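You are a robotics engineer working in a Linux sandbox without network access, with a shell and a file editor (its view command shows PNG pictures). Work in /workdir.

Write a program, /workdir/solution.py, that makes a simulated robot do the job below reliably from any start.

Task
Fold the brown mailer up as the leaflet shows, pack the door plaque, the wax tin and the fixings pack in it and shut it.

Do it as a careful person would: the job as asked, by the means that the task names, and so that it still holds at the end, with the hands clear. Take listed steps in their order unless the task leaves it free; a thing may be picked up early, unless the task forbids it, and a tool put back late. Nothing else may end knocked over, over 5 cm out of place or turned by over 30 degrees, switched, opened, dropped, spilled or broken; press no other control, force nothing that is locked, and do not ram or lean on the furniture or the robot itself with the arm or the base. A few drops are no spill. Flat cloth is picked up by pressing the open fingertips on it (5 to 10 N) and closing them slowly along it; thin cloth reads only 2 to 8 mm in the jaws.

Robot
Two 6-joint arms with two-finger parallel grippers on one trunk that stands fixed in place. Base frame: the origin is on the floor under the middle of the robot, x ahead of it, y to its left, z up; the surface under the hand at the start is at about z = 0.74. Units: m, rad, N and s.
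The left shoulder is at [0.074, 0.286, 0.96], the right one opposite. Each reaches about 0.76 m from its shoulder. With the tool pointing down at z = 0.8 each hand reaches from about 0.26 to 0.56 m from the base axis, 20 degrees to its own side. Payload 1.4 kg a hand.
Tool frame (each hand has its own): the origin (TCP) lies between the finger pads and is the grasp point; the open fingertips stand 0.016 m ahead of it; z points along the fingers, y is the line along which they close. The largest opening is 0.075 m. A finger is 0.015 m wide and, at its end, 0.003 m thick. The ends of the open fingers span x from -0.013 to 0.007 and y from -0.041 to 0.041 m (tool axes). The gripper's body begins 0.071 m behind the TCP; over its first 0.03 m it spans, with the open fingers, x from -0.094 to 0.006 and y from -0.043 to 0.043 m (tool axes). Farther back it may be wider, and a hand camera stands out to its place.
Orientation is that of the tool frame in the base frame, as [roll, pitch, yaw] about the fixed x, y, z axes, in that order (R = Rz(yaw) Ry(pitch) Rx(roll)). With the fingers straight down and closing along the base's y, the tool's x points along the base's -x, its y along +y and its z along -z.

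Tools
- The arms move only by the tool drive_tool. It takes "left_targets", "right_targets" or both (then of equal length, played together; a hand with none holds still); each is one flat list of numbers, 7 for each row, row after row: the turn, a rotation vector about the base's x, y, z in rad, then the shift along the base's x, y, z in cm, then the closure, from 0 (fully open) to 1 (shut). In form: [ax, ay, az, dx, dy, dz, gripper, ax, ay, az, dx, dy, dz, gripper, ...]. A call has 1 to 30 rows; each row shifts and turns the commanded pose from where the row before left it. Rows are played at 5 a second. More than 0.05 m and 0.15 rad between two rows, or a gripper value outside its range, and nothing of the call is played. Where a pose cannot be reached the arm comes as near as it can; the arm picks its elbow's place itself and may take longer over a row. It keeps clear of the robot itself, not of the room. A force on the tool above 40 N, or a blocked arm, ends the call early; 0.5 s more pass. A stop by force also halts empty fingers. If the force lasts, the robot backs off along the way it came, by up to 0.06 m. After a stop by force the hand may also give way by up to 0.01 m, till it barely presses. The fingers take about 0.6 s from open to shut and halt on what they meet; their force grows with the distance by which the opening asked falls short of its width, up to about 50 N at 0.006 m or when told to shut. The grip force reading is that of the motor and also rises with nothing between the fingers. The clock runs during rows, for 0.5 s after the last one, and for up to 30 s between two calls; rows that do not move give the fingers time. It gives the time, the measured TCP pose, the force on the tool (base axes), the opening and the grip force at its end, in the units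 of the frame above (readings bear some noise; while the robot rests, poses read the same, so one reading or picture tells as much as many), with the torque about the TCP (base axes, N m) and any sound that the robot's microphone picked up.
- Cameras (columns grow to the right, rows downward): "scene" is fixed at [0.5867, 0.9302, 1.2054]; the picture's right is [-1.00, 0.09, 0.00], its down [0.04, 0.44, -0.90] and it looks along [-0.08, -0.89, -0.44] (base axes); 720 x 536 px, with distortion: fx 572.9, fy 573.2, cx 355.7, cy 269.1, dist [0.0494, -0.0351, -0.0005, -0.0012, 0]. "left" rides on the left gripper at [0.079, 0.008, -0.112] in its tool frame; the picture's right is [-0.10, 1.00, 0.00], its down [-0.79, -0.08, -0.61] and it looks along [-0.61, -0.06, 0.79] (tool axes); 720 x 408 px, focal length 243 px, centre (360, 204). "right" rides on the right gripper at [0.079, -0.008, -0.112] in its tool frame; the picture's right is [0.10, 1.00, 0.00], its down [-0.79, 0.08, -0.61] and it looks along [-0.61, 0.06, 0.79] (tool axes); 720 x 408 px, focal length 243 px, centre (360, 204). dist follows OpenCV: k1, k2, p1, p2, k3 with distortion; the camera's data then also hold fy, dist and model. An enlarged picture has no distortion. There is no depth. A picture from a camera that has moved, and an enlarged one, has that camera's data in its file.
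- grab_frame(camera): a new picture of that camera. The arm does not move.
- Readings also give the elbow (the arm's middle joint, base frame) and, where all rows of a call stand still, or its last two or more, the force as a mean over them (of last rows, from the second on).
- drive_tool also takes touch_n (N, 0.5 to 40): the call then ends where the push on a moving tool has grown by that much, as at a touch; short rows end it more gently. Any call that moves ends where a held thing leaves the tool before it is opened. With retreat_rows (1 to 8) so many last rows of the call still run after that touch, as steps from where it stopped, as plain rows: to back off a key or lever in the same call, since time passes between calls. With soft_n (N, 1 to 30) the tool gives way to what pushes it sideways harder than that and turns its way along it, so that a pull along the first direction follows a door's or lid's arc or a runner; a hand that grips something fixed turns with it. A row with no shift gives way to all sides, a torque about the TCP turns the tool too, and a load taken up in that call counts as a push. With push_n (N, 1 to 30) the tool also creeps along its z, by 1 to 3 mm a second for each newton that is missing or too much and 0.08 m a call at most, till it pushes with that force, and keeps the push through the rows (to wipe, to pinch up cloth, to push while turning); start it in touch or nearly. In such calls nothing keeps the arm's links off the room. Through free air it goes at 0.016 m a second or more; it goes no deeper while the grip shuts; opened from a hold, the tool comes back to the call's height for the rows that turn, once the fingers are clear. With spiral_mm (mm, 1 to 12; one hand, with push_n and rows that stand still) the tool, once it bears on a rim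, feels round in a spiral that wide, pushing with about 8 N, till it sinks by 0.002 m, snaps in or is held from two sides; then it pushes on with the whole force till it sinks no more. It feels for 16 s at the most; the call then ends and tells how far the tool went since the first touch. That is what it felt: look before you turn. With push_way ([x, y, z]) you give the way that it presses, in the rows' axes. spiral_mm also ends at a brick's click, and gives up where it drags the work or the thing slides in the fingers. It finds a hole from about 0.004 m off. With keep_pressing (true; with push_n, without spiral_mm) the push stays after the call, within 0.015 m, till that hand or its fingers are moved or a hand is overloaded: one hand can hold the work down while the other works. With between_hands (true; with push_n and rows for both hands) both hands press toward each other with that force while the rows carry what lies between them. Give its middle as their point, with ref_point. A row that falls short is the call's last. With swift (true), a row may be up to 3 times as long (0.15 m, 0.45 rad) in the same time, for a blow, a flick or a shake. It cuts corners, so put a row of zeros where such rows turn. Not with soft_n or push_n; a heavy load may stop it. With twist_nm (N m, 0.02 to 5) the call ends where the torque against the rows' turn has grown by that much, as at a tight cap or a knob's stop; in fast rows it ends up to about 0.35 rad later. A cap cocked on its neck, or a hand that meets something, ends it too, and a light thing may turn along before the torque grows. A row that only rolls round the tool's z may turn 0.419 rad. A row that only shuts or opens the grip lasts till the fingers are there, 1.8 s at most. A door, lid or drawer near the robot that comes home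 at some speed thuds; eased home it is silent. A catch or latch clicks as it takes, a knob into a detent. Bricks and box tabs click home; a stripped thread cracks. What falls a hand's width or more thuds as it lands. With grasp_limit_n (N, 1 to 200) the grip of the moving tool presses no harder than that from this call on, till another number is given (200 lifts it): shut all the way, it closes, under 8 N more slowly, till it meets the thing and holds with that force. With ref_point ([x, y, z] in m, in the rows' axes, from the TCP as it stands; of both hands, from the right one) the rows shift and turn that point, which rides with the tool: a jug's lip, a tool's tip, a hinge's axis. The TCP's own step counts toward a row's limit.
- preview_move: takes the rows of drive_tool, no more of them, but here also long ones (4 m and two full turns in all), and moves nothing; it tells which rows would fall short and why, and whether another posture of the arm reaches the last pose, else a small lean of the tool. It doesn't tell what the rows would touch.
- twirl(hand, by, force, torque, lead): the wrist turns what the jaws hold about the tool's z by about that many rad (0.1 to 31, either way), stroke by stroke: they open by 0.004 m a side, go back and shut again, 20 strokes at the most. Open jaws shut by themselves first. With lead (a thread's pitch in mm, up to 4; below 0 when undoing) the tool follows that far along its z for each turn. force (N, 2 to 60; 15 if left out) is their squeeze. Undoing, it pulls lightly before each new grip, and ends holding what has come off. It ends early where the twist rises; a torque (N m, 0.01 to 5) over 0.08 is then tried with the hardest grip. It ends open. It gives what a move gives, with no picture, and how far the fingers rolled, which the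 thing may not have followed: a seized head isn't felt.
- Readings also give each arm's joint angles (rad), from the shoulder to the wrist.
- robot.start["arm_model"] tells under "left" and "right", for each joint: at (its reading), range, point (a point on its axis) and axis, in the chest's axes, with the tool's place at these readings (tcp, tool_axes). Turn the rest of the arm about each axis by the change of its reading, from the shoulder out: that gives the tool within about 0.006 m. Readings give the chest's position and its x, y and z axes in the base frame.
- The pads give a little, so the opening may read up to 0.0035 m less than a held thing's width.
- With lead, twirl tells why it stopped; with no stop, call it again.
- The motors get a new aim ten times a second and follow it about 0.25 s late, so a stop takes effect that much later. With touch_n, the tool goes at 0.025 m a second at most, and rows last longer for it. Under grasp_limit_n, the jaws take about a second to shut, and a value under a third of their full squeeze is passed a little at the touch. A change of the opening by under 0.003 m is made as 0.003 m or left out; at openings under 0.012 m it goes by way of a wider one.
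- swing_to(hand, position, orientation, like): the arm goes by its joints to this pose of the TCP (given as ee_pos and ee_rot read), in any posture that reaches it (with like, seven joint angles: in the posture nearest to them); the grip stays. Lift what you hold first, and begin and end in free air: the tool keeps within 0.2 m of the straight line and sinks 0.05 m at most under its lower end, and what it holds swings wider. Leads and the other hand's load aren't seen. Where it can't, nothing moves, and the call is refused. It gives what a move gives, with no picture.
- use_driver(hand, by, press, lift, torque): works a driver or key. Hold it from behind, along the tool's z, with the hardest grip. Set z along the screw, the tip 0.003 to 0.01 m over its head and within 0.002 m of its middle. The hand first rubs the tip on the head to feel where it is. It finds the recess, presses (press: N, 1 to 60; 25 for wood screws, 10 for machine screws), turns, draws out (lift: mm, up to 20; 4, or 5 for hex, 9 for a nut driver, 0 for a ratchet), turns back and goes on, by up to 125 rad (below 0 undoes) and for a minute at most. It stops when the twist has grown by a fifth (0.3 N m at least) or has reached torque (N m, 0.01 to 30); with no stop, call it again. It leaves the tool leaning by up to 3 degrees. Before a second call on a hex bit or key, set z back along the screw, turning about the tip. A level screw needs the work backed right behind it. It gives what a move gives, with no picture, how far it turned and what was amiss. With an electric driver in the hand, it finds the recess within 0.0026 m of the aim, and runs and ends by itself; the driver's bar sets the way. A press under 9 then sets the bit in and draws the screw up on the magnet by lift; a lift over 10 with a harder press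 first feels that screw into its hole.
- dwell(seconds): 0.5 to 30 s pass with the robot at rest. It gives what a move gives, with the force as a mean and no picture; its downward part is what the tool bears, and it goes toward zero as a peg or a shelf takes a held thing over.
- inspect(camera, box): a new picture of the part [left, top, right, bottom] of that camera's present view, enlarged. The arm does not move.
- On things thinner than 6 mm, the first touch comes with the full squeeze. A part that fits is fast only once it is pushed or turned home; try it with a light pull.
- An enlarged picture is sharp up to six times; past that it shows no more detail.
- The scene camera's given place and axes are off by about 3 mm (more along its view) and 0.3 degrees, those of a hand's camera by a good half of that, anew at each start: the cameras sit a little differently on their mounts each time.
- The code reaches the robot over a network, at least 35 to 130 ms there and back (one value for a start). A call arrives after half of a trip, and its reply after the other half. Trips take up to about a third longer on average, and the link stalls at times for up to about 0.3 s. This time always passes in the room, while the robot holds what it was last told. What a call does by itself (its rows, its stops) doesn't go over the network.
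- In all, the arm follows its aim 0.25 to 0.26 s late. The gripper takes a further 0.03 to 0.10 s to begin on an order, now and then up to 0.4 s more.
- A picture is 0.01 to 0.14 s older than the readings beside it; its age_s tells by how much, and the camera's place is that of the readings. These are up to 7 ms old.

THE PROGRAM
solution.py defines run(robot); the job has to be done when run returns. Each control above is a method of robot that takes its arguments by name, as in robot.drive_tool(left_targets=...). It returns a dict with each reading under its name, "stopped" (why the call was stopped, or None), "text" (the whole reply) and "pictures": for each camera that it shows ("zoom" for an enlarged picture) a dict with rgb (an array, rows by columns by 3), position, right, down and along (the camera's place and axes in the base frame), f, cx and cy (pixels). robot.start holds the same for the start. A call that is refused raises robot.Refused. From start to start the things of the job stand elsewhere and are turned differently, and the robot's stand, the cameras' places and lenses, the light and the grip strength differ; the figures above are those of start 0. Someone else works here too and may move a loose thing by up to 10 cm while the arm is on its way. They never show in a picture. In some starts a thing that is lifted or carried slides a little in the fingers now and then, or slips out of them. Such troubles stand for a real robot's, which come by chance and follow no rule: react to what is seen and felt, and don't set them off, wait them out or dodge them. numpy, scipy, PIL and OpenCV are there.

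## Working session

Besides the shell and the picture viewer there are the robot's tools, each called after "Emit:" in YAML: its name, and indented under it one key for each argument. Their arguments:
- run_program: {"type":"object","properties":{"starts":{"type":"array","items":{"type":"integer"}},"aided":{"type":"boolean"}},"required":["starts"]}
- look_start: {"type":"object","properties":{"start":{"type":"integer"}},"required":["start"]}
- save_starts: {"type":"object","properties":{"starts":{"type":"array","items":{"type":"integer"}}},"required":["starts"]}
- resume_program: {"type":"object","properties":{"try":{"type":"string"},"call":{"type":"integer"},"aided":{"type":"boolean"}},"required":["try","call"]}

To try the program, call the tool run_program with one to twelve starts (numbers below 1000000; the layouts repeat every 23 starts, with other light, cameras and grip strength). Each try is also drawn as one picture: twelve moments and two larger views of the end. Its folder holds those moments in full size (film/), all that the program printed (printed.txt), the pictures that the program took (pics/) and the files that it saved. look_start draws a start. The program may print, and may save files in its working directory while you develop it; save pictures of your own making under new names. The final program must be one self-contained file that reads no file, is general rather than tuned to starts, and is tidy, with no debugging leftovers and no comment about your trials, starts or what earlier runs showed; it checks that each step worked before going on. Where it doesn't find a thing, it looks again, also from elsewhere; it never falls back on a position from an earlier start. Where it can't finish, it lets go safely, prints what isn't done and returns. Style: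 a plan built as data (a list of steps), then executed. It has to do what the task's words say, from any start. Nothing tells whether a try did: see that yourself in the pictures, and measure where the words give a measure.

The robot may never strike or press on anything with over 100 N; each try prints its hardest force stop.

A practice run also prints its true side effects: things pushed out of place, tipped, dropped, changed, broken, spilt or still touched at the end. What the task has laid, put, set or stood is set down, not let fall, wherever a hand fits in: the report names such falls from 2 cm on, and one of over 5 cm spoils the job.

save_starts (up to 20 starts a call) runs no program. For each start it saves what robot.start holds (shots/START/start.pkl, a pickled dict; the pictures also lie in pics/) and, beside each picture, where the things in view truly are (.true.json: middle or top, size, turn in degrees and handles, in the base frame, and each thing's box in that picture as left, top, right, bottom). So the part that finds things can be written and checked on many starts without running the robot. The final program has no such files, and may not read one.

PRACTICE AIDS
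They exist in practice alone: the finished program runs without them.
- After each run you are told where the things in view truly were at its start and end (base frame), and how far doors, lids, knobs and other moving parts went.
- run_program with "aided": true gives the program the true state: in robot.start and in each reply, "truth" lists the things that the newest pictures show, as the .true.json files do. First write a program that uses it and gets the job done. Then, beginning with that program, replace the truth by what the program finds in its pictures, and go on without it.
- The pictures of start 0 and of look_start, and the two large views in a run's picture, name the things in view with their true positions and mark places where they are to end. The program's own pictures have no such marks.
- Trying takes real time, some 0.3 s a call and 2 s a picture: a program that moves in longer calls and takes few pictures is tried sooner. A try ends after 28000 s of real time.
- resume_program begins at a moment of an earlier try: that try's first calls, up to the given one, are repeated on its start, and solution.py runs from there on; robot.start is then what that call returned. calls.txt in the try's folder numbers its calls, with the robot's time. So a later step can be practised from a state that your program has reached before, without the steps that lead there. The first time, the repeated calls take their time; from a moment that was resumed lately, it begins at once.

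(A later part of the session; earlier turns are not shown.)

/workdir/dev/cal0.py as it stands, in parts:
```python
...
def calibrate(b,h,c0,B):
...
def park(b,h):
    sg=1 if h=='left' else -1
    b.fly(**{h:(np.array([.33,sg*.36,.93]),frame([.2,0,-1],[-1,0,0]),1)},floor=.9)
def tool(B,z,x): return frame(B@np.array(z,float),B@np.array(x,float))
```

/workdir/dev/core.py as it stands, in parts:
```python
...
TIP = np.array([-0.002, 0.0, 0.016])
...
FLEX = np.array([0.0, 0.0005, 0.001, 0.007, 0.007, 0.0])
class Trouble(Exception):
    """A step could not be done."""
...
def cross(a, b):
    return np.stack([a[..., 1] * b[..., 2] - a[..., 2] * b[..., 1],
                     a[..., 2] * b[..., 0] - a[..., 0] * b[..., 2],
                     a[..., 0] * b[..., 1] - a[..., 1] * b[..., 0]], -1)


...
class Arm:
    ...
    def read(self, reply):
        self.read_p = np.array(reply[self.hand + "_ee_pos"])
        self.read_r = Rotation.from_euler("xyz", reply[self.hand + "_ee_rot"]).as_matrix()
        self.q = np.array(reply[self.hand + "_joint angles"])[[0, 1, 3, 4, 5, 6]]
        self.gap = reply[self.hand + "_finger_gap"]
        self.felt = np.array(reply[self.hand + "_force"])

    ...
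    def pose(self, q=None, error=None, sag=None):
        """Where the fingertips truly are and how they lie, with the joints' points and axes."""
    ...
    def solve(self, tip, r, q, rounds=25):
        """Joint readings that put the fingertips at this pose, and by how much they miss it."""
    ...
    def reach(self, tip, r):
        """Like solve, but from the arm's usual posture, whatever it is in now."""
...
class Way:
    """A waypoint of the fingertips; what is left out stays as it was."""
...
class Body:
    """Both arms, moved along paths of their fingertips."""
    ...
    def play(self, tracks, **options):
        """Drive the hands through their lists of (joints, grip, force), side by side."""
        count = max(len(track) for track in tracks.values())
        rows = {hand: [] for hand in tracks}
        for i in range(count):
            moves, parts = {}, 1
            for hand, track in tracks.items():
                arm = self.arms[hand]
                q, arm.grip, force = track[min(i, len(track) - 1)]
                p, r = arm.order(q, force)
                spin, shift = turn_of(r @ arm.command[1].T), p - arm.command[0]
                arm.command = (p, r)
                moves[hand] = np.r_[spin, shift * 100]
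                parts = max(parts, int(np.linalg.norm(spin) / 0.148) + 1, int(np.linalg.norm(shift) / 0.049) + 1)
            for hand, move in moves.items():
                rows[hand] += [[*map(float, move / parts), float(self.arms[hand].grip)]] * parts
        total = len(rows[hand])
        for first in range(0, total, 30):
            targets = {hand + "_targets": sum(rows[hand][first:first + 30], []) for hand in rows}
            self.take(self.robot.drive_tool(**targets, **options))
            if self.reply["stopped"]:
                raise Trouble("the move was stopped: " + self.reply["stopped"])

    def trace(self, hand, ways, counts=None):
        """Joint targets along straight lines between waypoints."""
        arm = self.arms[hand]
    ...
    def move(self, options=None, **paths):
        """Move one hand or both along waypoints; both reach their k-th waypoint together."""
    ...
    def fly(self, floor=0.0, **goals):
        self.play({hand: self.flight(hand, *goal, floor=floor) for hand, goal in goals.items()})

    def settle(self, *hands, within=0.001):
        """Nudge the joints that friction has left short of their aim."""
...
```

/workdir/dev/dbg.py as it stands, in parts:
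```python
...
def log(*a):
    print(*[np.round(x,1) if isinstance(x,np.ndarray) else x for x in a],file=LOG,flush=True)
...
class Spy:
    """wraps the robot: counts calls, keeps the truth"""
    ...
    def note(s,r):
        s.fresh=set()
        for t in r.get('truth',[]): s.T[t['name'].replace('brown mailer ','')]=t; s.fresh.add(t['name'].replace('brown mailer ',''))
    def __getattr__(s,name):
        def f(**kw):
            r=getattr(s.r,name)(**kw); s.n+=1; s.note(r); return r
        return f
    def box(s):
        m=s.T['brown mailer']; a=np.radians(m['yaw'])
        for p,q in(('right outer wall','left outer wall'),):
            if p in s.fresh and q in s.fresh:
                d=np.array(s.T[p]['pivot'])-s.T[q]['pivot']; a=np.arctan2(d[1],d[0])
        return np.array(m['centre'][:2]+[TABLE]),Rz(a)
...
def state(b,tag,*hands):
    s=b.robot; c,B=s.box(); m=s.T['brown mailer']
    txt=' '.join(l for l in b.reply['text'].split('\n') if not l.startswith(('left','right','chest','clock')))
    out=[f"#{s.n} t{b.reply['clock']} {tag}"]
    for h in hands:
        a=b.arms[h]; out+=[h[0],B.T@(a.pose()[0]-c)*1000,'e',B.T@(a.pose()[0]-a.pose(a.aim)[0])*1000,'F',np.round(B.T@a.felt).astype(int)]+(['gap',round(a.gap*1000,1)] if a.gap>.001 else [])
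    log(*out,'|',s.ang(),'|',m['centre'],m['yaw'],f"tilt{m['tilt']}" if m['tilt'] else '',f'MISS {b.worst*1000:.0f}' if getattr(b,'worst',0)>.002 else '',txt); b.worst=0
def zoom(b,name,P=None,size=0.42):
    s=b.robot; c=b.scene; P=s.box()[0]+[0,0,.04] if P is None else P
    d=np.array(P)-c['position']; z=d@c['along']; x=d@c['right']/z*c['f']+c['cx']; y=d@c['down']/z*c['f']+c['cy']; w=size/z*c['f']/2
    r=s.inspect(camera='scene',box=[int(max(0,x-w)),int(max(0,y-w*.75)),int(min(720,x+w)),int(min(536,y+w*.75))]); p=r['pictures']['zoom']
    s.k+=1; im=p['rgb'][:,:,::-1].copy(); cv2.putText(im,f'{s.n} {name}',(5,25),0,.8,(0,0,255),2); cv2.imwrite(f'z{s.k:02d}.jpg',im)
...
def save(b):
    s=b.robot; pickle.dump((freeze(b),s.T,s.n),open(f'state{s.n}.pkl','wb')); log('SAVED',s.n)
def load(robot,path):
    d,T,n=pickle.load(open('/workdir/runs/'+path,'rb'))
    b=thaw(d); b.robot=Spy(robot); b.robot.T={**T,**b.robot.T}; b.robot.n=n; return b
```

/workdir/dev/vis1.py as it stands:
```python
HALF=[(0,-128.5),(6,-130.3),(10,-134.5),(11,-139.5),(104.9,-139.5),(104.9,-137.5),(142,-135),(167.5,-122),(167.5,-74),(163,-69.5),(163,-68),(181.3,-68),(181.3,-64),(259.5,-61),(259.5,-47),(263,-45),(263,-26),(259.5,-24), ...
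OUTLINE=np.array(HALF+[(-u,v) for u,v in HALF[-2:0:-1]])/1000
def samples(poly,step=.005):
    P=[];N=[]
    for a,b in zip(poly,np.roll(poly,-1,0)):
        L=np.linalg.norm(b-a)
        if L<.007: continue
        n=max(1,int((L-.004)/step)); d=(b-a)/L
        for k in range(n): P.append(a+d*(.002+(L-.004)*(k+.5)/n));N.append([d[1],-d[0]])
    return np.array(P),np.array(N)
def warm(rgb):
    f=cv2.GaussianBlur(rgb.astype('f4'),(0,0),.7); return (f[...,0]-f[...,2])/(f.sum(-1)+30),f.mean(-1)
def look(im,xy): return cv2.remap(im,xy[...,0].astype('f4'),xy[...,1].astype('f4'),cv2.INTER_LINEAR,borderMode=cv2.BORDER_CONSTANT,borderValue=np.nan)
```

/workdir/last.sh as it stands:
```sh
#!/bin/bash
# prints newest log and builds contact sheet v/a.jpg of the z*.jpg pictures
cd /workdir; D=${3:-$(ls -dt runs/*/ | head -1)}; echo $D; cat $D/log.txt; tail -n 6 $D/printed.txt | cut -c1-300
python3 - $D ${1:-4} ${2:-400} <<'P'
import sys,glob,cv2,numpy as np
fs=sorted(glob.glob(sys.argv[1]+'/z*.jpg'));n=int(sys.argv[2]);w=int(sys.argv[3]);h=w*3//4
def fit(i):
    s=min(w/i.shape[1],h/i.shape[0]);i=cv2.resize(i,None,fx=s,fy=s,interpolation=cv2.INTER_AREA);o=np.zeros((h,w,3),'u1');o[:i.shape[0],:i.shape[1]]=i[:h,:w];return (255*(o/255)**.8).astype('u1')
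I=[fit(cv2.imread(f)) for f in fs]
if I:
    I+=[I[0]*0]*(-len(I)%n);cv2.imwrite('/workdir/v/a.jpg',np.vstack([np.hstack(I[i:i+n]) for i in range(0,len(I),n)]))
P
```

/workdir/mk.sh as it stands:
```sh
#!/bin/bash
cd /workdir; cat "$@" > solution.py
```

```bash
cd /workdir; ./last.sh
```

```text
runs/009_start14/
left 183 183 change [-0.1 -3.4  3. ]
left 143 143 change [ 1.3  1.6 -1.3]
left 168 167 change [-0.6 -0.8 -0.8]
left 176 176 change [-0.1  0.4 -0. ]
left 179 175 change [ 0.3 -0.2  0.5]
left 145 141 change [ 0.1 -0.1 -0.3]
left 110 110 change [ 0.1  0.1 -0.1]
[  3.3 -11.3   3.8 -33.   14.4  95.1  -5.6   3.6  -0.6   5.5  -5.4  -2.1   0.9  -0.8  -0.6  -4.6  -2.4   0.1] 
 [-0.1  0.  -0.4 -0.8  0.9  0.5 -0.3  0.2  0.3  0.6 -0.1 -0.5  0.4  0.5  0.7  0.5  0.   1.  -0.1 -0.5  0.1  0.2 -0.1 -0.2 -0.2  0.  -0.3 -0.9 -1.   1.   0.2  0.4 -0.   1.2  0.2 -0.7  0.1 -1.2 -0.2
 -0.7  0.4 -0.9]
right 188 188 change [ 2.4 -7.2 -1.4]
right 170 170 change [-0.4  0.9 -0.2]
right 153 153 change [ 1.6 -0.1  0.8]
right 166 166 change [ 0.1 -0.5 -0.3]
right 179 179 change [-0.2 -0.1 -1.5]
right 207 203 change [-0.3  0.1  0.3]
right 178 178 change [ 0.   0.3 -0.1]
[-0.1 -9.7 -7.8 41.8  7.6 21.3  7.6 -0.9 -7.3 -3.4 -2.2 -0.   0.  -0.1  0.8 -0.7 -1.3  0.1] 
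 [-0.2 -0.  -0.6 -0.4  0.1  0.6  1.1 -0.1 -0.1  0.7  0.4 -0.7 -0.9  0.4  0.3 -0.4  0.  -0.1 -0.   0.9 -0.2  0.3 -0.7  0.3 -0.3 -0.1  0.9 -0.3 -0.6  0.5  0.4 -0.2 -0.3  0.2  0.1 -0.2  0.  -0.6  0.
 -0.1  0.6 -0.7]
#34 t58.4 above r [31.2 -4.4 28.2] e [ 1.  -2.5 -1.5] F [0 0 0] |  | [0.413, 0.117, 0.741] -55.0  MISS 39 
#35 t59.7 hold r [ 31.7 -12.5   1.5] e [  1.7 -12.5  -1.5] F [ 2 -1 14] |  | [0.413, 0.117, 0.741] -55.0   
#39 t64.6 above l [-280.8   -2.    29.9] e [-0.8 -1.4 -0.1] F [ 1 -1  0] |  | [0.413, 0.117, 0.741] -55.0   
SAVED 39
#40 t65.5 down l [-280.2   -2.5   23.8] e [-0.2 -1.8 23.8] F [0 0 1] |  | [0.413, 0.117, 0.741] -55.0   
#41 t67.1 in l [-258.5    0.9   26. ] e [ 1.5  1.6 26. ] F [-1  1 -2] |  | [0.413, 0.117, 0.741] -55.0   
#44 t68.7 up l [-252.1   -1.1   38.2] e [ 6.9 -0.5 28.2] F [ 0  1 -1] |  | [0.413, 0.117, 0.741] -55.0   
#46 t70.8 up l [-247.5    1.7   55.6] e [ 7.5  2.4 30.6] F [-1  1 -1] |  | [0.413, 0.117, 0.741] -55.0   
#48 t72.6 in l [-237.5    7.1   54.2] e [ 2.5  7.7 29.2] F [-1  0  0] |  | [0.413, 0.117, 0.741] -55.0   
```

View /workdir/v/a.jpg

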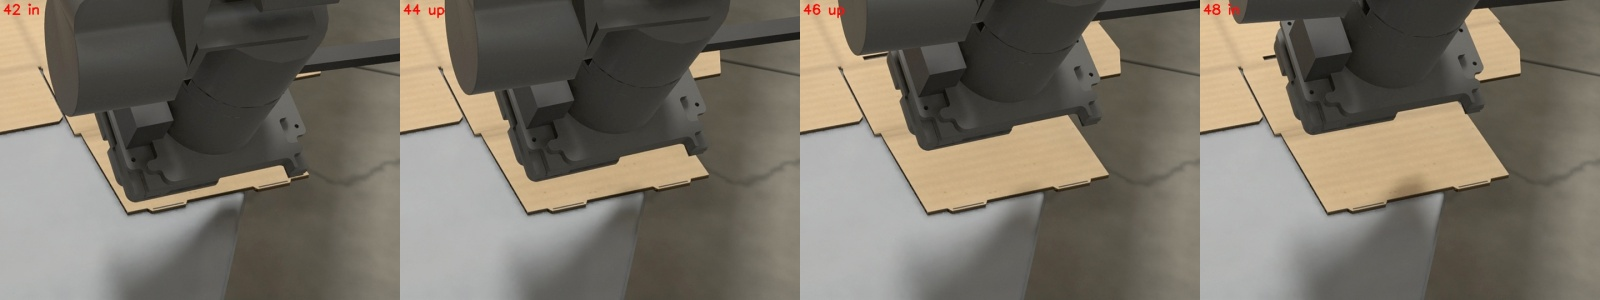

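```bash
cd /workdir; python3 - <<'E'
t=open('dev/dbg.py').read()
t=t.replace("if not l.startswith(('left','right','chest','clock')))","if not l.startswith(('left_','right_','chest','clock')) and 'joints allow' not in l)")
t=t.replace("r=getattr(s.r,name)(**kw); s.n+=1; s.note(r); return r","""r=getattr(s.r,name)(**kw); s.n+=1; s.note(r)
            if name in('drive_tool','swing_to','preview_move'):
                txt=' '.join(l for l in r['text'].split('\\n') if not l.startswith(('left_','right_','chest','clock')) and 'joints allow' not in l)
                if txt: log(f'   !#{s.n}',txt,[k for k in r if not k.startswith(('left_','right_','chest','clock','text','truth','pictures','stopped')) and 'allow' not in k],r['stopped'])
            return r""")
t=t.replace("else '',txt); b.worst=0","else ''); b.worst=0")
open('dev/dbg.py','w').write(t)
E
cat > dev/e5.py <<'E'
def run(robot):
    b=load(robot,'009_start14/state39.pkl')
    c,B=b.robot.box(); W=lambda *p: c+B@np.array(p)/1000
    b.move(left=[Way(W(-280,0,0),force=[0,0,-2],step=.006)]); state(b,'down','left'); log(b.reply['text'])
    a=b.arms['right']
    for f in(0,5,10,15,20,10):
        b.move(right=[Way(force=[0,0,-f]),Way(),Way()]); qc=a.solve
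        p,r=a.command; e=a.error; a.error=e*0; F=FLEX.copy(); FLEX[:]=0; q,_=a.solve(p+r@TIP,r,a.q); tip,_,pts,ax=a.pose(); FLEX[:]=F; a.error=e
        log(f,a.felt,'dq',(q-a.q)*1000,'tau',np.round(-cross(ax,tip-pts)@a.felt-ax@b.reply['right_torque'],2).tolist())
E
./mk.sh dev/core.py dev/dbg.py dev/vis1.py dev/cal0.py dev/e5.py
```

```text
(no output)
```

Emit:
resume_program:
  try: "009_start14"
  call: 39
  aided: true

```text
start 14: the program ran to its end; ended at 73 s after 7 calls; force stops 0; side effects: mailer is still touched; picture: runs/010_start14/film.png
truly, at the start (base frame, m): brown mailer middle [0.413, 0.117, 0.741], turned -55.0 degrees; door plaque middle [0.333, -0.21, 0.765], turned -92.0 degrees; brown mailer inside top [0.416, 0.119, 0.743], turned -55.0 degrees; wax tin middle [0.413, -0.216, 0.765], turned -95.0 degrees; fixings pack middle [0.492, -0.223, 0.765], turned -100.0 degrees; brown mailer front wall middle [0.329, 0.058, 0.741], turned to 0.0 degrees (shut 90.0, open 0.0); brown mailer left front ear middle [0.252, 0.169, 0.741], turned to -0.0 degrees (shut 90.0, open 0.0); brown mailer left outer wall middle [0.33, 0.236, 0.741], turned to 0.0 degrees (shut 90.0, open 0.0); order board middle [0.413, -0.216, 0.748], turned -95.0 degrees; brown mailer left wall top middle [0.307, 0.268, 0.741], turned to 0.0 degrees (shut 90.0, open 0.0); brown mailer right front ear middle [0.407, -0.052, 0.741], turned to -0.0 degrees (shut 90.0, open 0.0); brown mailer left inner wall middle [0.284, 0.3, 0.741], turned to 0.0 degrees (shut 90.0, open 0.0); brown mailer back wall middle [0.497, 0.176, 0.741], turned to -0.0 degrees (shut 90.0, open 0.0); brown mailer left back ear middle [0.419, 0.286, 0.741], turned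 to 0.0 degrees (shut 90.0, open 0.0); brown mailer right outer wall middle [0.496, -0.002, 0.741], turned to 0.0 degrees (shut 90.0, open 0.0); brown mailer right wall top middle [0.519, -0.035, 0.741], turned to 0.0 degrees (shut 90.0, open 0.0)
truly, at the end (base frame, m): brown mailer middle [0.415, 0.12, 0.741], turned -55.0 degrees; door plaque middle [0.333, -0.21, 0.765], turned -92.0 degrees; brown mailer inside top [0.418, 0.122, 0.743], turned -55.0 degrees; wax tin middle [0.413, -0.216, 0.765], turned -95.0 degrees; fixings pack middle [0.492, -0.223, 0.765], turned -100.0 degrees; brown mailer left inner wall middle [0.286, 0.303, 0.742], turned to -0.0 degrees (shut 90.0, open 0.0); brown mailer front wall middle [0.331, 0.061, 0.742], turned to 0.0 degrees (shut 90.0, open 0.0); brown mailer left wall top middle [0.309, 0.271, 0.742], turned to -0.0 degrees (shut 90.0, open 0.0); brown mailer right outer wall middle [0.498, 0.001, 0.741], turned to 0.0 degrees (shut 90.0, open 0.0); brown mailer back wall middle [0.499, 0.179, 0.741], turned to -0.0 degrees (shut 90.0, open 0.0); brown mailer right front ear middle [0.409, -0.049, 0.742], turned to 0.0 degrees (shut 90.0, open 0.0); brown mailer left outer wall middle [0.332, 0.239, 0.742], turned to 0.0 degrees (shut 90.0, open 0.0); brown mailer right wall top middle [0.521, -0.031, 0.741], turned to 0.0 degrees (shut 90.0, open 0.0); brown mailer right back ear middle [0.576, 0.068, 0.742], turned to 0.0 degrees (shut 90.0, open 0.0); brown mailer left front ear middle [0.254, 0.172, 0.742], turned to 0.0 degrees (shut 90.0, open 0.0); brown mailer right inner wall middle [0.544, -0.064, 0.741], turned to -0.0 degrees (shut 90.0, open 0.0)
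truly, parts that move: brown mailer front wall turns from 90 (shut) to 0 (open) degrees: 0 at the start, 0 to 0 on the way, 0 at the end; brown mailer left front ear turns from 90 (shut) to 0 (open) degrees: -0 at the start, -0 to -0 on the way, 0 at the end; brown mailer left outer wall turns from 90 (shut) to 0 (open) degrees: 0 at the start, 0 to 0 on the way, 0 at the end; brown mailer left wall top turns from 90 (shut) to 0 (open) degrees: 0 at the start, 0 to 0 on the way, -0 at the end; brown mailer right front ear turns from 90 (shut) to 0 (open) degrees: -0 at the start, -0 to -0 on the way, 0 at the end; brown mailer left inner wall turns from 90 (shut) to 0 (open) degrees: 0 at the start, 0 to 0 on the way, -0 at the end; brown mailer back wall turns from 90 (shut) to 0 (open) degrees: -0 at the start, -0 to -0 on the way, -0 at the end; brown mailer left back ear turns from 90 (shut) to 0 (open) degrees: 0 at the start, 0 to 0 on the way, 0 at the end
```

```bash
cd /workdir; ./last.sh
```

```text
runs/010_start14/
   !#40 left hand out of reach, approached as far as the arm can: row 2 (row 2: the arm would meet the robot's body; short by 0.007 m and 0.0 rad) ['left hand out of reach, approached as far as the arm can'] None
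#40 t65.5 down l [-280.2   -2.5   23.8] e [-0.2 -1.8 23.8] F [0 0 0] |  | [0.413, 0.117, 0.741] -55.0  
clock: 65.5
left_ee_pos: [0.244, 0.345, 0.7773]
left_ee_rot: [-2.663, 0.0, -2.615]
left_force: [-0.3, 0.3, 0.2]
left_torque: [0.02, -0.01, -0.02]
left_finger_gap: 0.0
left_grasp_force: 32.0
left_joint angles: [-0.628, 0.295, 0.0, 2.527, 0.372, 1.094, -0.113]
left_elbow: [0.1381, 0.3569, 1.2128]
left hand out of reach, approached as far as the arm can: row 2 (row 2: the arm would meet the robot's body; short by 0.007 m and 0.0 rad)
right_ee_pos: [0.4208, 0.0851, 0.7607]
right_ee_rot: [2.817, 0.25, -2.124]
right_force: [0.7, -0.4, 14.5]
right_torque: [-0.12, 0.12, 0.01]
right_finger_gap: 0.0
right_grasp_force: 38.3
right_joint angles: [0.724, 1.435, 0.0, 0.368, 1.196, 1.189, -0.307]
right_elbow: [0.2711, -0.1129, 0.9959]
left joints allow a turn about the tool's z of: [0.0, -1.396]
chest position: [-0.0001, -0.0003, 0.96]
chest axes: [[1.0, 0.0, 0.0002], [0.0, 1.0, 0.0001], [-0.0002, -0.0001, 1.0]]
0 [-0.8 -0.8  2.6] dq [  5.7 -19.  104.2 -88.    2.8  -8.3] tau [-0.03, 1.05, 0.34, -0.33, 0.13, -0.07]
5 [-0.8 -2.6  8.6] dq [  9.8  26.5  89.  -73.   29.5 -10.3] tau [0.64, 3.9, 1.57, -0.62, 0.24, -0.12]
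10 [-1.9 -0.8 13.5] dq [  9.9  83.2  44.6 -43.8  57.3 -16.3] tau [-0.44, 6.46, 2.86, -0.54, 0.91, -0.27]
15 [-1.6 -1.5 17.9] dq [  6.1 128.1  31.3 -30.1  84.  -24.6] tau [-0.08, 8.62, 3.86, -0.65, 1.08, -0.32]
20 [-0.1 -1.  22.6] dq [  5.2 148.4  64.4 -39.6 110.8 -30.7] tau [0.3, 11.28, 5.34, -0.35, 1.27, -0.33]
10 [-1.6 -2.1 14.3] dq [  5.9 101.   10.  -26.   59.3 -20.3] tau [0.12, 6.7, 2.86, -0.73, 0.78, -0.24]
```

```bash
cd /workdir
python3 - <<'E'
t=open('dev/core.py').read()
t=t.replace('''                raise Trouble("the move was stopped: " + self.reply["stopped"])
''','''                raise Trouble("the move was stopped: " + self.reply["stopped"])
            if "out of reach" in self.reply["text"]:
                raise Trouble("a pose was out of reach")
''')
open('dev/core.py','w').write(t)
E
cat > dev/e4.py <<'E'
def run(robot):
    b=Body(Spy(robot)); b.scene={k:v for k,v in robot.start['pictures']['scene'].items() if k!='rgb'}
    c,B=b.robot.box(); W=lambda *p: c+B@np.array(p)/1000
    park(b,'right'); calibrate(b,'left',c,B); park(b,'left'); calibrate(b,'right',c,B); save(b)
    Rr=tool(B,[-.4,.3,-1],[.5,-1,0])
    b.fly(right=(W(30,0,20),Rr,1),floor=.8); b.settle('right'); state(b,'above','right')
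    b.move(right=[Way(W(30,0,2),step=.006),Way(),Way(force=[0,0,-5]),Way(force=[0,0,-10])]); state(b,'hold','right')
    Rl=tool(B,[.3,0,-1],[0,-1,0])
    b.fly(left=(W(-280,0,20),Rl,1),floor=.8); b.settle('left'); state(b,'above','left'); save(b)
    b.move(left=[Way(W(-280,0,0),step=.006),Way(force=[0,0,-2])]); state(b,'down','left')
    b.move(left=[Way(W(-262,0,0),force=B@[0,0,-1],step=.004),Way(force=B@[3,0,-1])]); state(b,'in','left'); zoom(b,'in',W(-240,0,20),.25)
    b.move(left=[Way(W(-261,0,10),force=B@[3,0,0],step=.003)]); zoom(b,'up',W(-240,0,20),.25); state(b,'up','left')
    b.move(left=[Way(W(-258,0,25),force=B@[3,0,0],step=.003)]); zoom(b,'up',W(-240,0,20),.25); state(b,'up','left')
    b.move(left=[Way(W(-240,0,25),force=B@[0,0,0],step=.003)]); zoom(b,'in',W(-240,0,20),.25); state(b,'in','left')
E
./mk.sh dev/core.py dev/dbg.py dev/vis1.py dev/cal0.py dev/e4.py
```

```text
(no output)
```

Emit:
run_program:
  starts: [5]
  aided: true

```text
start 5: the program ran to its end; ended at 73 s after 48 calls; force stops 0; side effects: mailer is still touched; picture: runs/011_start5/film.png
truly, at the start (base frame, m): brown mailer middle [0.444, 0.097, 0.741], turned -68.0 degrees; door plaque middle [0.565, -0.219, 0.765], turned 102.0 degrees; brown mailer inside top [0.448, 0.099, 0.743], turned -68.0 degrees; wax tin middle [0.486, -0.232, 0.765], turned 99.0 degrees; fixings pack middle [0.407, -0.244, 0.765], turned 94.0 degrees; brown mailer front wall middle [0.349, 0.059, 0.741], turned to 0.0 degrees (shut 90.0, open 0.0); brown mailer right front ear middle [0.401, -0.066, 0.741], turned to -0.0 degrees (shut 90.0, open 0.0); order board middle [0.486, -0.232, 0.748], turned 99.0 degrees; brown mailer left front ear middle [0.299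, 0.184, 0.741], turned to -0.0 degrees (shut 90.0, open 0.0); brown mailer right inner wall middle [0.529, -0.11, 0.741], turned to 0.0 degrees (shut 90.0, open 0.0); brown mailer right wall top middle [0.514, -0.074, 0.741], turned to 0.0 degrees (shut 90.0, open 0.0); brown mailer right outer wall middle [0.499, -0.037, 0.741], turned to 0.0 degrees (shut 90.0, open 0.0); brown mailer left outer wall middle [0.39, 0.232, 0.741], turned to 0.0 degrees (shut 90.0, open 0.0); brown mailer left wall top middle [0.375, 0.269, 0.741], turned to 0.0 degrees (shut 90.0, open 0.0); brown mailer left inner wall middle [0.36, 0.305, 0.741], turned to 0.0 degrees (shut 90.0, open 0.0); brown mailer back wall middle [0.54, 0.136, 0.741], turned to -0.0 degrees (shut 90.0, open 0.0)
truly, at the end (base frame, m): brown mailer middle [0.444, 0.097, 0.741], turned -68.0 degrees; door plaque middle [0.565, -0.219, 0.765], turned 102.0 degrees; brown mailer inside top [0.448, 0.099, 0.743], turned -68.0 degrees; wax tin middle [0.486, -0.232, 0.765], turned 99.0 degrees; fixings pack middle [0.407, -0.244, 0.765], turned 94.0 degrees; brown mailer left inner wall middle [0.36, 0.305, 0.742], turned to -0.0 degrees (shut 90.0, open 0.0); brown mailer left wall top middle [0.375, 0.268, 0.742], turned to -0.0 degrees (shut 90.0, open 0.0); brown mailer front wall middle [0.349, 0.059, 0.742], turned to 0.0 degrees (shut 90.0, open 0.0); brown mailer left outer wall middle [0.39, 0.232, 0.742], turned to 0.0 degrees (shut 90.0, open 0.0); brown mailer right outer wall middle [0.499, -0.037, 0.742], turned to 0.0 degrees (shut 90.0, open 0.0); brown mailer back wall middle [0.54, 0.136, 0.741], turned to -0.0 degrees (shut 90.0, open 0.0); brown mailer right front ear middle [0.401, -0.066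, 0.742], turned to 0.0 degrees (shut 90.0, open 0.0); brown mailer right back ear middle [0.589, 0.011, 0.742], turned to 0.0 degrees (shut 90.0, open 0.0); brown mailer right wall top middle [0.514, -0.074, 0.742], turned to -0.0 degrees (shut 90.0, open 0.0); brown mailer left front ear middle [0.299, 0.184, 0.742], turned to 0.0 degrees (shut 90.0, open 0.0); brown mailer left back ear middle [0.488, 0.261, 0.742], turned to 0.0 degrees (shut 90.0, open 0.0)
truly, parts that move: brown mailer front wall turns from 90 (shut) to 0 (open) degrees: 0 at the start, 0 to 0 on the way, 0 at the end; brown mailer right front ear turns from 90 (shut) to 0 (open) degrees: -0 at the start, -0 to -0 on the way, 0 at the end; brown mailer left front ear turns from 90 (shut) to 0 (open) degrees: -0 at the start, -0 to -0 on the way, 0 at the end; brown mailer right inner wall turns from 90 (shut) to 0 (open) degrees: 0 at the start, 0 to 0 on the way, 0 at the end; brown mailer right wall top turns from 90 (shut) to 0 (open) degrees: 0 at the start, 0 to 0 on the way, -0 at the end; brown mailer right outer wall turns from 90 (shut) to 0 (open) degrees: 0 at the start, 0 to 0 on the way, 0 at the end; brown mailer left outer wall turns from 90 (shut) to 0 (open) degrees: 0 at the start, 0 to 0 on the way, 0 at the end; brown mailer left wall top turns from 90 (shut) to 0 (open) degrees: 0 at the start, 0 to 0 on the way, -0 at the end
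```

```bash
cd /workdir; ./last.sh | tail -12
```

```text
 [-0.  -0.5 -0.6 -0.1  0.2  0.4  0.4 -0.2 -0.3  0.5  0.4 -0.7 -0.2  0.3  0.5 -0.9 -0.2  0.2  0.   2.  -0.6  0.4  0.2  0.9 -0.3 -0.3  1.1  0.4 -0.2  0.9 -0.2 -0.  -0.3  0.1 -0.  -0.6  0.3 -0.9  0.4
  0.2 -0.1 -0.6]
SAVED 30
#34 t58.4 above r [29.9  0.1 21.9] e [-0.1  0.2  1.9] F [0 0 1] |  | [0.444, 0.097, 0.741] -68.0  MISS 39
#35 t60.2 hold r [31.9 -4.5  2.7] e [ 1.9 -4.4  0.6] F [ 1 -2 14] |  | [0.444, 0.097, 0.741] -68.0  
#39 t64.7 above l [-279.9    0.6   20.2] e [ 0.1 -0.3  0.2] F [-1  0  1] |  | [0.444, 0.097, 0.741] -68.0  
SAVED 39
#40 t66.3 down l [-280.5   -0.1    0.4] e [-0.5 -1.   0.4] F [0 2 5] |  | [0.444, 0.097, 0.741] -68.0  
#41 t68.0 in l [-276.7   -0.3    0.6] e [-14.7  -1.2   0.6] F [-10   0   9] |  | [0.444, 0.097, 0.741] -68.0  
#44 t69.6 up l [-249.9    0.4   12.9] e [11.1 -0.4  2.9] F [ 0  1 -1] |  | [0.444, 0.097, 0.741] -68.0  
#46 t71.5 up l [-246.    -0.2   27. ] e [12. -1.  2.] F [ 0 -1 -1] |  | [0.444, 0.097, 0.741] -68.0  
#48 t73.3 in l [-237.7    3.2   25.4] e [2.3 2.5 0.4] F [-1 -1 -1] |  | [0.444, 0.097, 0.741] -68.0  
```

View /workdir/v/a.jpg

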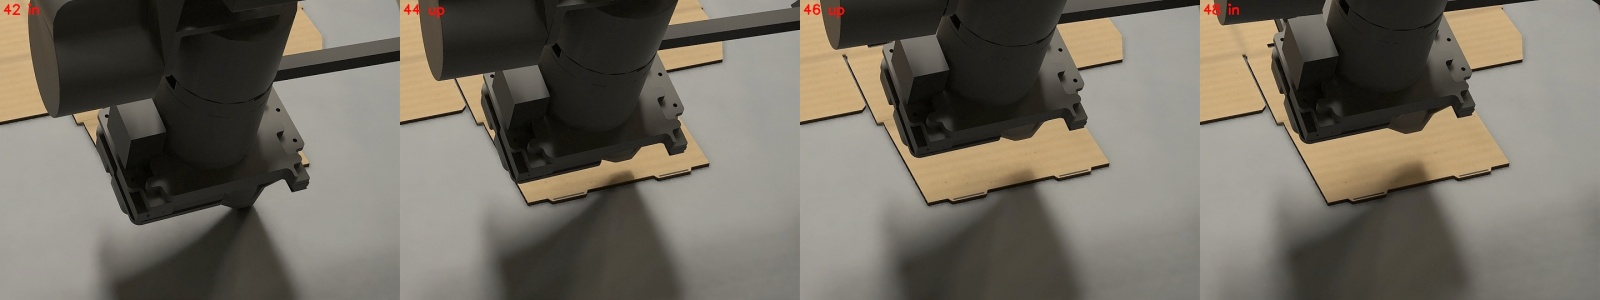

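```bash
cd /workdir; cat > dev/e5.py <<'E'
def run(robot):
    b=load(robot,'011_start5/state39.pkl')
    c,B=b.robot.box(); W=lambda *p: c+B@np.array(p)/1000
    for tilt,x,F in[(.27,[0,-1,0],3),(0,[0,-1,0],3),(.55,[0,-1,0],3),(.27,[0,-1,0],1.5)]:
        log('---',tilt,x,F)
        Rl=tool(B,[tilt,0,-1],x)
        b.fly(left=(W(-266,0,12),Rl,1),floor=.76); b.settle('left')
        b.move(left=[Way(W(-266,0,0),step=.004),Way(force=[0,0,-1])]); state(b,'down','left')
        b.move(left=[Way(W(-262,0,0),force=B@[F/2,0,-.5]),Way(force=B@[F,0,0])]); state(b,'in','left')
        for z in(2,4,7,12,25):
            b.move(left=[Way(W(-262+z*z/300,0,z),step=.001 if z<10 else .003)]); state(b,f'up{z}','left')
        zoom(b,'up',W(-240,0,20),.25)
        b.move(left=[Way(W(-262,0,8),force=[0,0,0],step=.004),Way(W(-280,0,8))]); state(b,'back','left')
E
./mk.sh dev/core.py dev/dbg.py dev/vis1.py dev/cal0.py dev/e5.py
```

```text
(no output)
```

Emit:
resume_program:
  try: "011_start5"
  call: 39
  aided: true

```text
start 5: the program ran to its end; ended at 118 s after 45 calls; force stops 0; side effects: mailer is still touched; picture: runs/012_start5/film.png
truly, at the start (base frame, m): brown mailer middle [0.444, 0.097, 0.741], turned -68.0 degrees; door plaque middle [0.565, -0.219, 0.765], turned 102.0 degrees; brown mailer inside top [0.448, 0.099, 0.743], turned -68.0 degrees; wax tin middle [0.486, -0.232, 0.765], turned 99.0 degrees; fixings pack middle [0.407, -0.244, 0.765], turned 94.0 degrees; brown mailer front wall middle [0.349, 0.059, 0.741], turned to 0.0 degrees (shut 90.0, open 0.0); brown mailer right front ear middle [0.401, -0.066, 0.741], turned to -0.0 degrees (shut 90.0, open 0.0); order board middle [0.486, -0.232, 0.748], turned 99.0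 degrees; brown mailer left front ear middle [0.299, 0.184, 0.741], turned to -0.0 degrees (shut 90.0, open 0.0); brown mailer right inner wall middle [0.529, -0.11, 0.741], turned to 0.0 degrees (shut 90.0, open 0.0); brown mailer right wall top middle [0.514, -0.074, 0.741], turned to 0.0 degrees (shut 90.0, open 0.0); brown mailer right outer wall middle [0.499, -0.037, 0.741], turned to 0.0 degrees (shut 90.0, open 0.0); brown mailer left outer wall middle [0.39, 0.232, 0.741], turned to 0.0 degrees (shut 90.0, open 0.0); brown mailer left wall top middle [0.375, 0.269, 0.741], turned to 0.0 degrees (shut 90.0, open 0.0); brown mailer left inner wall middle [0.36, 0.305, 0.741], turned to 0.0 degrees (shut 90.0, open 0.0); brown mailer back wall middle [0.54, 0.136, 0.741], turned to -0.0 degrees (shut 90.0, open 0.0)
truly, at the end (base frame, m): brown mailer middle [0.444, 0.097, 0.741], turned -68.0 degrees; door plaque middle [0.565, -0.219, 0.765], turned 102.0 degrees; brown mailer inside top [0.448, 0.099, 0.743], turned -68.0 degrees; wax tin middle [0.486, -0.232, 0.765], turned 99.0 degrees; fixings pack middle [0.407, -0.244, 0.765], turned 94.0 degrees; brown mailer left inner wall middle [0.36, 0.305, 0.743], turned to 1.1 degrees (shut 90.0, open 0.0); brown mailer left wall top middle [0.375, 0.269, 0.742], turned to 1.1 degrees (shut 90.0, open 0.0); brown mailer front wall middle [0.349, 0.059, 0.741], turned to 0.0 degrees (shut 90.0, open 0.0); brown mailer right outer wall middle [0.499, -0.037, 0.741], turned to 0.0 degrees (shut 90.0, open 0.0); brown mailer back wall middle [0.54, 0.136, 0.741], turned to -0.0 degrees (shut 90.0, open 0.0); brown mailer right front ear middle [0.401, -0.066, 0.741], turned to 0.0 degrees (shut 90.0, open 0.0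); brown mailer left outer wall middle [0.39, 0.232, 0.742], turned to 0.2 degrees (shut 90.0, open 0.0); brown mailer right back ear middle [0.589, 0.011, 0.741], turned to 0.0 degrees (shut 90.0, open 0.0); brown mailer right wall top middle [0.514, -0.074, 0.741], turned to -0.0 degrees (shut 90.0, open 0.0); brown mailer left front ear middle [0.299, 0.184, 0.742], turned to 0.0 degrees (shut 90.0, open 0.0); brown mailer left back ear middle [0.488, 0.261, 0.741], turned to 0.0 degrees (shut 90.0, open 0.0)
truly, parts that move: brown mailer front wall turns from 90 (shut) to 0 (open) degrees: 0 at the start, 0 to 0 on the way, 0 at the end; brown mailer right front ear turns from 90 (shut) to 0 (open) degrees: -0 at the start, -0 to -0 on the way, 0 at the end; brown mailer left front ear turns from 90 (shut) to 0 (open) degrees: -0 at the start, -0 to -0 on the way, 0 at the end; brown mailer right inner wall turns from 90 (shut) to 0 (open) degrees: 0 at the start, 0 to 0 on the way, 0 at the end; brown mailer right wall top turns from 90 (shut) to 0 (open) degrees: 0 at the start, 0 to 0 on the way, -0 at the end; brown mailer right outer wall turns from 90 (shut) to 0 (open) degrees: 0 at the start, 0 to 0 on the way, 0 at the end; brown mailer left outer wall turns from 90 (shut) to 0 (open) degrees: 0 at the start, 0 to 6.7 on the way, 0.2 at the end; brown mailer left wall top turns from 90 (shut) to 0 (open) degrees: 0 at the start, 0 to 4.2 on the way, 1.1 at the end
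```

```bash
cd /workdir; ./last.sh | sed 's/| \[0.444, 0.097, 0.741\] -68.0//'
```

```text
runs/012_start5/
--- 0.27 [0, -1, 0] 3
#43 t69.0 down l [-264.7   -0.7    0.6] e [ 1.3 -1.6  0.6] F [-1 -1  5] |    
#44 t70.0 in l [-263.7   -1.     0.2] e [-1.7 -1.9  0.2] F [-6  0  6] |    
#45 t70.9 up2 l [-260.1   -1.1    1.4] e [ 1.9 -2.  -0.6] F [-2  1 -1] |    
#46 t72.1 up4 l [-260.    -1.     4.4] e [ 1.9 -1.9  0.4] F [-4  1 -2] | low=1   
#47 t73.5 up7 l [-252.5   -1.8    8.2] e [ 9.4 -2.7  1.2] F [ 0  1 -2] |    
#48 t74.5 up12 l [-250.5    1.7   14.2] e [11.   0.8  2.2] F [-1  1 -2] |    
#49 t76.1 up25 l [-248.3    1.6   26.6] e [11.6  0.7  1.6] F [0 0 0] |    
#51 t78.2 back l [-275.7   -0.1    8.2] e [ 4.3 -1.   0.2] F [1 0 0] |    
--- 0 [0, -1, 0] 3
#55 t83.0 down l [-266.7   -1.4   -0.4] e [-0.7 -2.3 -0.4] F [-1  0  6] |    
#56 t84.0 in l [-260.2   -1.9   -0.3] e [ 1.8 -2.8 -0.3] F [-5 -1  2] |    
#57 t85.2 up2 l [-260.1   -1.6    1.5] e [ 1.9 -2.4 -0.5] F [-3  0 -1] | low=1   
#58 t86.4 up4 l [-260.    -1.3    2.5] e [ 1.9 -2.2 -1.5] F [-3  0 -1] | low=1   
#59 t87.7 up7 l [-259.9   -1.1    6. ] e [ 2. -2. -1.] F [-2 -1  0] | low=2 lwt=1 liw=1   
#60 t88.7 up12 l [-260.    -1.6    9.8] e [ 1.6 -2.5 -2.2] F [-3 -1 -1] | low=3 lwt=2 liw=2   
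#61 t90.3 up25 l [-258.    -1.7   22.8] e [ 1.9 -2.6 -2.2] F [-2  0 -1] | low=6 lwt=4 liw=3   
#63 t92.4 back l [-278.5    1.3    6.9] e [ 1.5  0.3 -1.1] F [ 1  1 -1] | lwt=1 liw=1   
--- 0.55 [0, -1, 0] 3
#66 t96.7 down l [-265.8   -1.9    0.8] e [ 0.2 -2.8  0.8] F [-2  0  4] | lwt=1 liw=1   
#67 t97.7 in l [-260.2   -0.6    1.8] e [ 1.8 -1.4  1.8] F [-3 -1  0] | lwt=1 liw=1   
#68 t98.7 up2 l [-259.9   -1.5    2.4] e [ 2.1 -2.4  0.4] F [-5  1 -1] | lwt=1 liw=1   
#69 t99.8 up4 l [-259.9   -1.8    3.4] e [ 2.  -2.7 -0.6] F [-3  2 -1] | low=1 lwt=1 liw=1   
#70 t101.2 up7 l [-259.8   -1.5    6.1] e [ 2.  -2.4 -0.9] F [-4  1 -1] | low=2 lwt=1 liw=1   
#71 t102.2 up12 l [-259.7   -0.5   12. ] e [ 1.8 -1.3  0. ] F [-2  0 -2] | low=3 lwt=2 liw=1   
#72 t103.8 up25 l [-257.3   -0.1   26.7] e [ 2.6 -0.9  1.7] F [-3 -1 -1] | low=7 lwt=4 liw=4   
#74 t105.8 back l [-277.9    1.9    7.9] e [ 2.1  0.9 -0.1] F [ 0 -1  1] | lwt=1 liw=1   
--- 0.27 [0, -1, 0] 1.5
#76 t108.8 down l [-266.4   -0.3    0.3] e [-0.4 -1.2  0.3] F [0 1 6] | lwt=1 liw=1   
#77 t109.8 in l [-265.2   -0.5    0.4] e [-3.2 -1.4  0.4] F [-3  0  6] | lwt=1 liw=1   
#78 t110.8 up2 l [-262.9   -1.5    1.3] e [-1.  -2.4 -0.7] F [ 1  0 -1] | lwt=1 liw=1   
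#79 t111.9 up4 l [-262.1   -2.9    1.6] e [-0.1 -3.8 -2.4] F [-1  0 -2] | lwt=1 liw=1   
#80 t113.3 up7 l [-260.7   -1.6    4.8] e [ 1.1 -2.4 -2.2] F [ 0  0 -1] | lwt=1 liw=1   
#81 t114.3 up12 l [-260.1    3.2   10.9] e [ 1.4  2.3 -1.1] F [0 0 0] | lwt=1 liw=1   
#82 t115.9 up25 l [-259.9    1.3   22.9] e [-0.   0.5 -2.1] F [ 0  0 -1] | lwt=1 liw=1   
#84 t117.9 back l [-280.2   -3.1    5.4] e [-0.2 -4.1 -2.6] F [ 1 -1  0] | lwt=1 liw=1   
```

```bash
cd /workdir
cat > dev/e5.py <<'E'
def run(robot):
    b=load(robot,'011_start5/state30.pkl')
    c,B=b.robot.box(); W=lambda *p: c+B@np.array(p)/1000
    Rr=tool(B,[-.6,-.1,-1],[.3,-1,0])
    b.fly(right=(W(70,35,20),Rr,1),floor=.8); b.settle('right')
    b.move(right=[Way(W(70,35,2),step=.006),Way(),Way(force=[0,0,-5]),Way(force=[0,0,-10])]); state(b,'hold','right')
    Rl=tool(B,[.3,.3,-1],[-1,0,0]); u=-60
    b.fly(left=(W(u,-146,12),Rl,1),floor=.78); b.settle('left')
    b.move(left=[Way(W(u,-146,0),step=.004),Way(force=[0,0,-1])]); state(b,'down','left')
    b.move(left=[Way(W(u,-142,0),force=B@[0,1.5,-.5]),Way(force=B@[0,3,0])]); state(b,'in','left')
    def arc(th,r=73,drop=0):
        th=np.radians(th); return W(u,-66.5-3-r*np.cos(th),r*np.sin(th)-drop)
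    for th in(3,8,15,25,35,45):
        t=np.radians(th)
        b.move(left=[Way(arc(th),force=B@[0,3*np.cos(t),0],step=.001 if th<10 else .004)]); state(b,f'up{th}','left')
    zoom(b,'up',W(-30,-90,40),.3)
    b.move(left=[Way(arc(45,drop=15),force=B@[0,1,0],step=.004)]); state(b,'drop','left')
    def back():
        b.move(left=[Way(W(u,-150,22),force=[0,0,0],step=.008)]); zoom(b,'free',W(-30,-90,40),.3); state(b,'free','left')
        b.move(left=[Way()]*10); state(b,'later','left')
    back()
    for v,z in((-70,40),(-45,35),(-20,25)):
        b.move(left=[Way(W(u,-90,25),step=.006),Way(W(u,-70,40),step=.006),Way(W(u,v,z),step=.006)]); zoom(b,'push',W(-30,-90,40),.3); state(b,'push','left')
        b.move(left=[Way(W(u,-70,40),step=.006)]); state(b,'-','left')
        back()
    save(b)
E
./mk.sh dev/core.py dev/dbg.py dev/vis1.py dev/cal0.py dev/e5.py
```

```text
(no output)
```

Emit:
resume_program:
  try: "011_start5"
  call: 30
  aided: true

```text
start 5: the program ran to its end; ended at 120 s after 40 calls; force stops 0; side effects: mailer is still touched; picture: runs/013_start5/film.png
truly, at the start (base frame, m): brown mailer middle [0.444, 0.097, 0.741], turned -68.0 degrees; door plaque middle [0.565, -0.219, 0.765], turned 102.0 degrees; brown mailer inside top [0.448, 0.099, 0.743], turned -68.0 degrees; wax tin middle [0.486, -0.232, 0.765], turned 99.0 degrees; fixings pack middle [0.407, -0.244, 0.765], turned 94.0 degrees; brown mailer front wall middle [0.349, 0.059, 0.741], turned to 0.0 degrees (shut 90.0, open 0.0); brown mailer right front ear middle [0.401, -0.066, 0.741], turned to -0.0 degrees (shut 90.0, open 0.0); order board middle [0.486, -0.232, 0.748], turned 99.0 degrees; brown mailer left front ear middle [0.299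, 0.184, 0.741], turned to -0.0 degrees (shut 90.0, open 0.0); brown mailer right inner wall middle [0.529, -0.11, 0.741], turned to 0.0 degrees (shut 90.0, open 0.0); brown mailer right wall top middle [0.514, -0.074, 0.741], turned to 0.0 degrees (shut 90.0, open 0.0); brown mailer right outer wall middle [0.499, -0.037, 0.741], turned to 0.0 degrees (shut 90.0, open 0.0); brown mailer left outer wall middle [0.39, 0.232, 0.741], turned to 0.0 degrees (shut 90.0, open 0.0); brown mailer left wall top middle [0.375, 0.269, 0.741], turned to 0.0 degrees (shut 90.0, open 0.0); brown mailer left inner wall middle [0.36, 0.305, 0.741], turned to 0.0 degrees (shut 90.0, open 0.0); brown mailer back wall middle [0.54, 0.136, 0.741], turned to -0.0 degrees (shut 90.0, open 0.0)
truly, at the end (base frame, m): brown mailer middle [0.444, 0.098, 0.741], turned -68.0 degrees; door plaque middle [0.565, -0.219, 0.765], turned 102.0 degrees; brown mailer inside top [0.448, 0.099, 0.743], turned -68.0 degrees; wax tin middle [0.486, -0.232, 0.765], turned 99.0 degrees; fixings pack middle [0.407, -0.244, 0.765], turned 94.0 degrees; brown mailer right outer wall middle [0.497, -0.037, 0.741], turned to 0.0 degrees (shut 90.0, open 0.0); brown mailer front wall middle [0.348, 0.06, 0.741], turned to 0.0 degrees (shut 90.0, open 0.0); brown mailer left front ear middle [0.3, 0.186, 0.742], turned to 0.0 degrees (shut 90.0, open 0.0); brown mailer right wall top middle [0.512, -0.074, 0.741], turned to -0.0 degrees (shut 90.0, open 0.0); brown mailer right back ear middle [0.588, 0.009, 0.742], turned to 0.0 degrees (shut 90.0, open 0.0); brown mailer right front ear middle [0.399, -0.065, 0.742], turned to 0.0 degrees (shut 90.0, open 0.0); brown mailer back wall middle [0.54, 0.135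, 0.741], turned to -0.0 degrees (shut 90.0, open 0.0); brown mailer right inner wall middle [0.526, -0.111, 0.741], turned to -0.0 degrees (shut 90.0, open 0.0); brown mailer left outer wall middle [0.391, 0.232, 0.741], turned to -0.0 degrees (shut 90.0, open 0.0); brown mailer left wall top middle [0.376, 0.269, 0.741], turned to 0.0 degrees (shut 90.0, open 0.0); brown mailer right lid wing middle [0.681, 0.057, 0.742], turned to 0.0 degrees (shut 90.0, open 0.0)
truly, parts that move: brown mailer front wall turns from 90 (shut) to 0 (open) degrees: 0 at the start, 0 to 0 on the way, 0 at the end; brown mailer right front ear turns from 90 (shut) to 0 (open) degrees: -0 at the start, -0 to -0 on the way, 0 at the end; brown mailer left front ear turns from 90 (shut) to 0 (open) degrees: -0 at the start, -0 to -0 on the way, 0 at the end; brown mailer right inner wall turns from 90 (shut) to 0 (open) degrees: 0 at the start, 0 to 0 on the way, -0 at the end; brown mailer right wall top turns from 90 (shut) to 0 (open) degrees: 0 at the start, 0 to 0 on the way, -0 at the end; brown mailer right outer wall turns from 90 (shut) to 0 (open) degrees: 0 at the start, 0 to 0 on the way, 0 at the end; brown mailer left outer wall turns from 90 (shut) to 0 (open) degrees: 0 at the start, 0 to 0 on the way, -0 at the end; brown mailer left wall top turns from 90 (shut) to 0 (open) degrees: 0 at the start, 0 to 0 on the way, 0 at the end
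```

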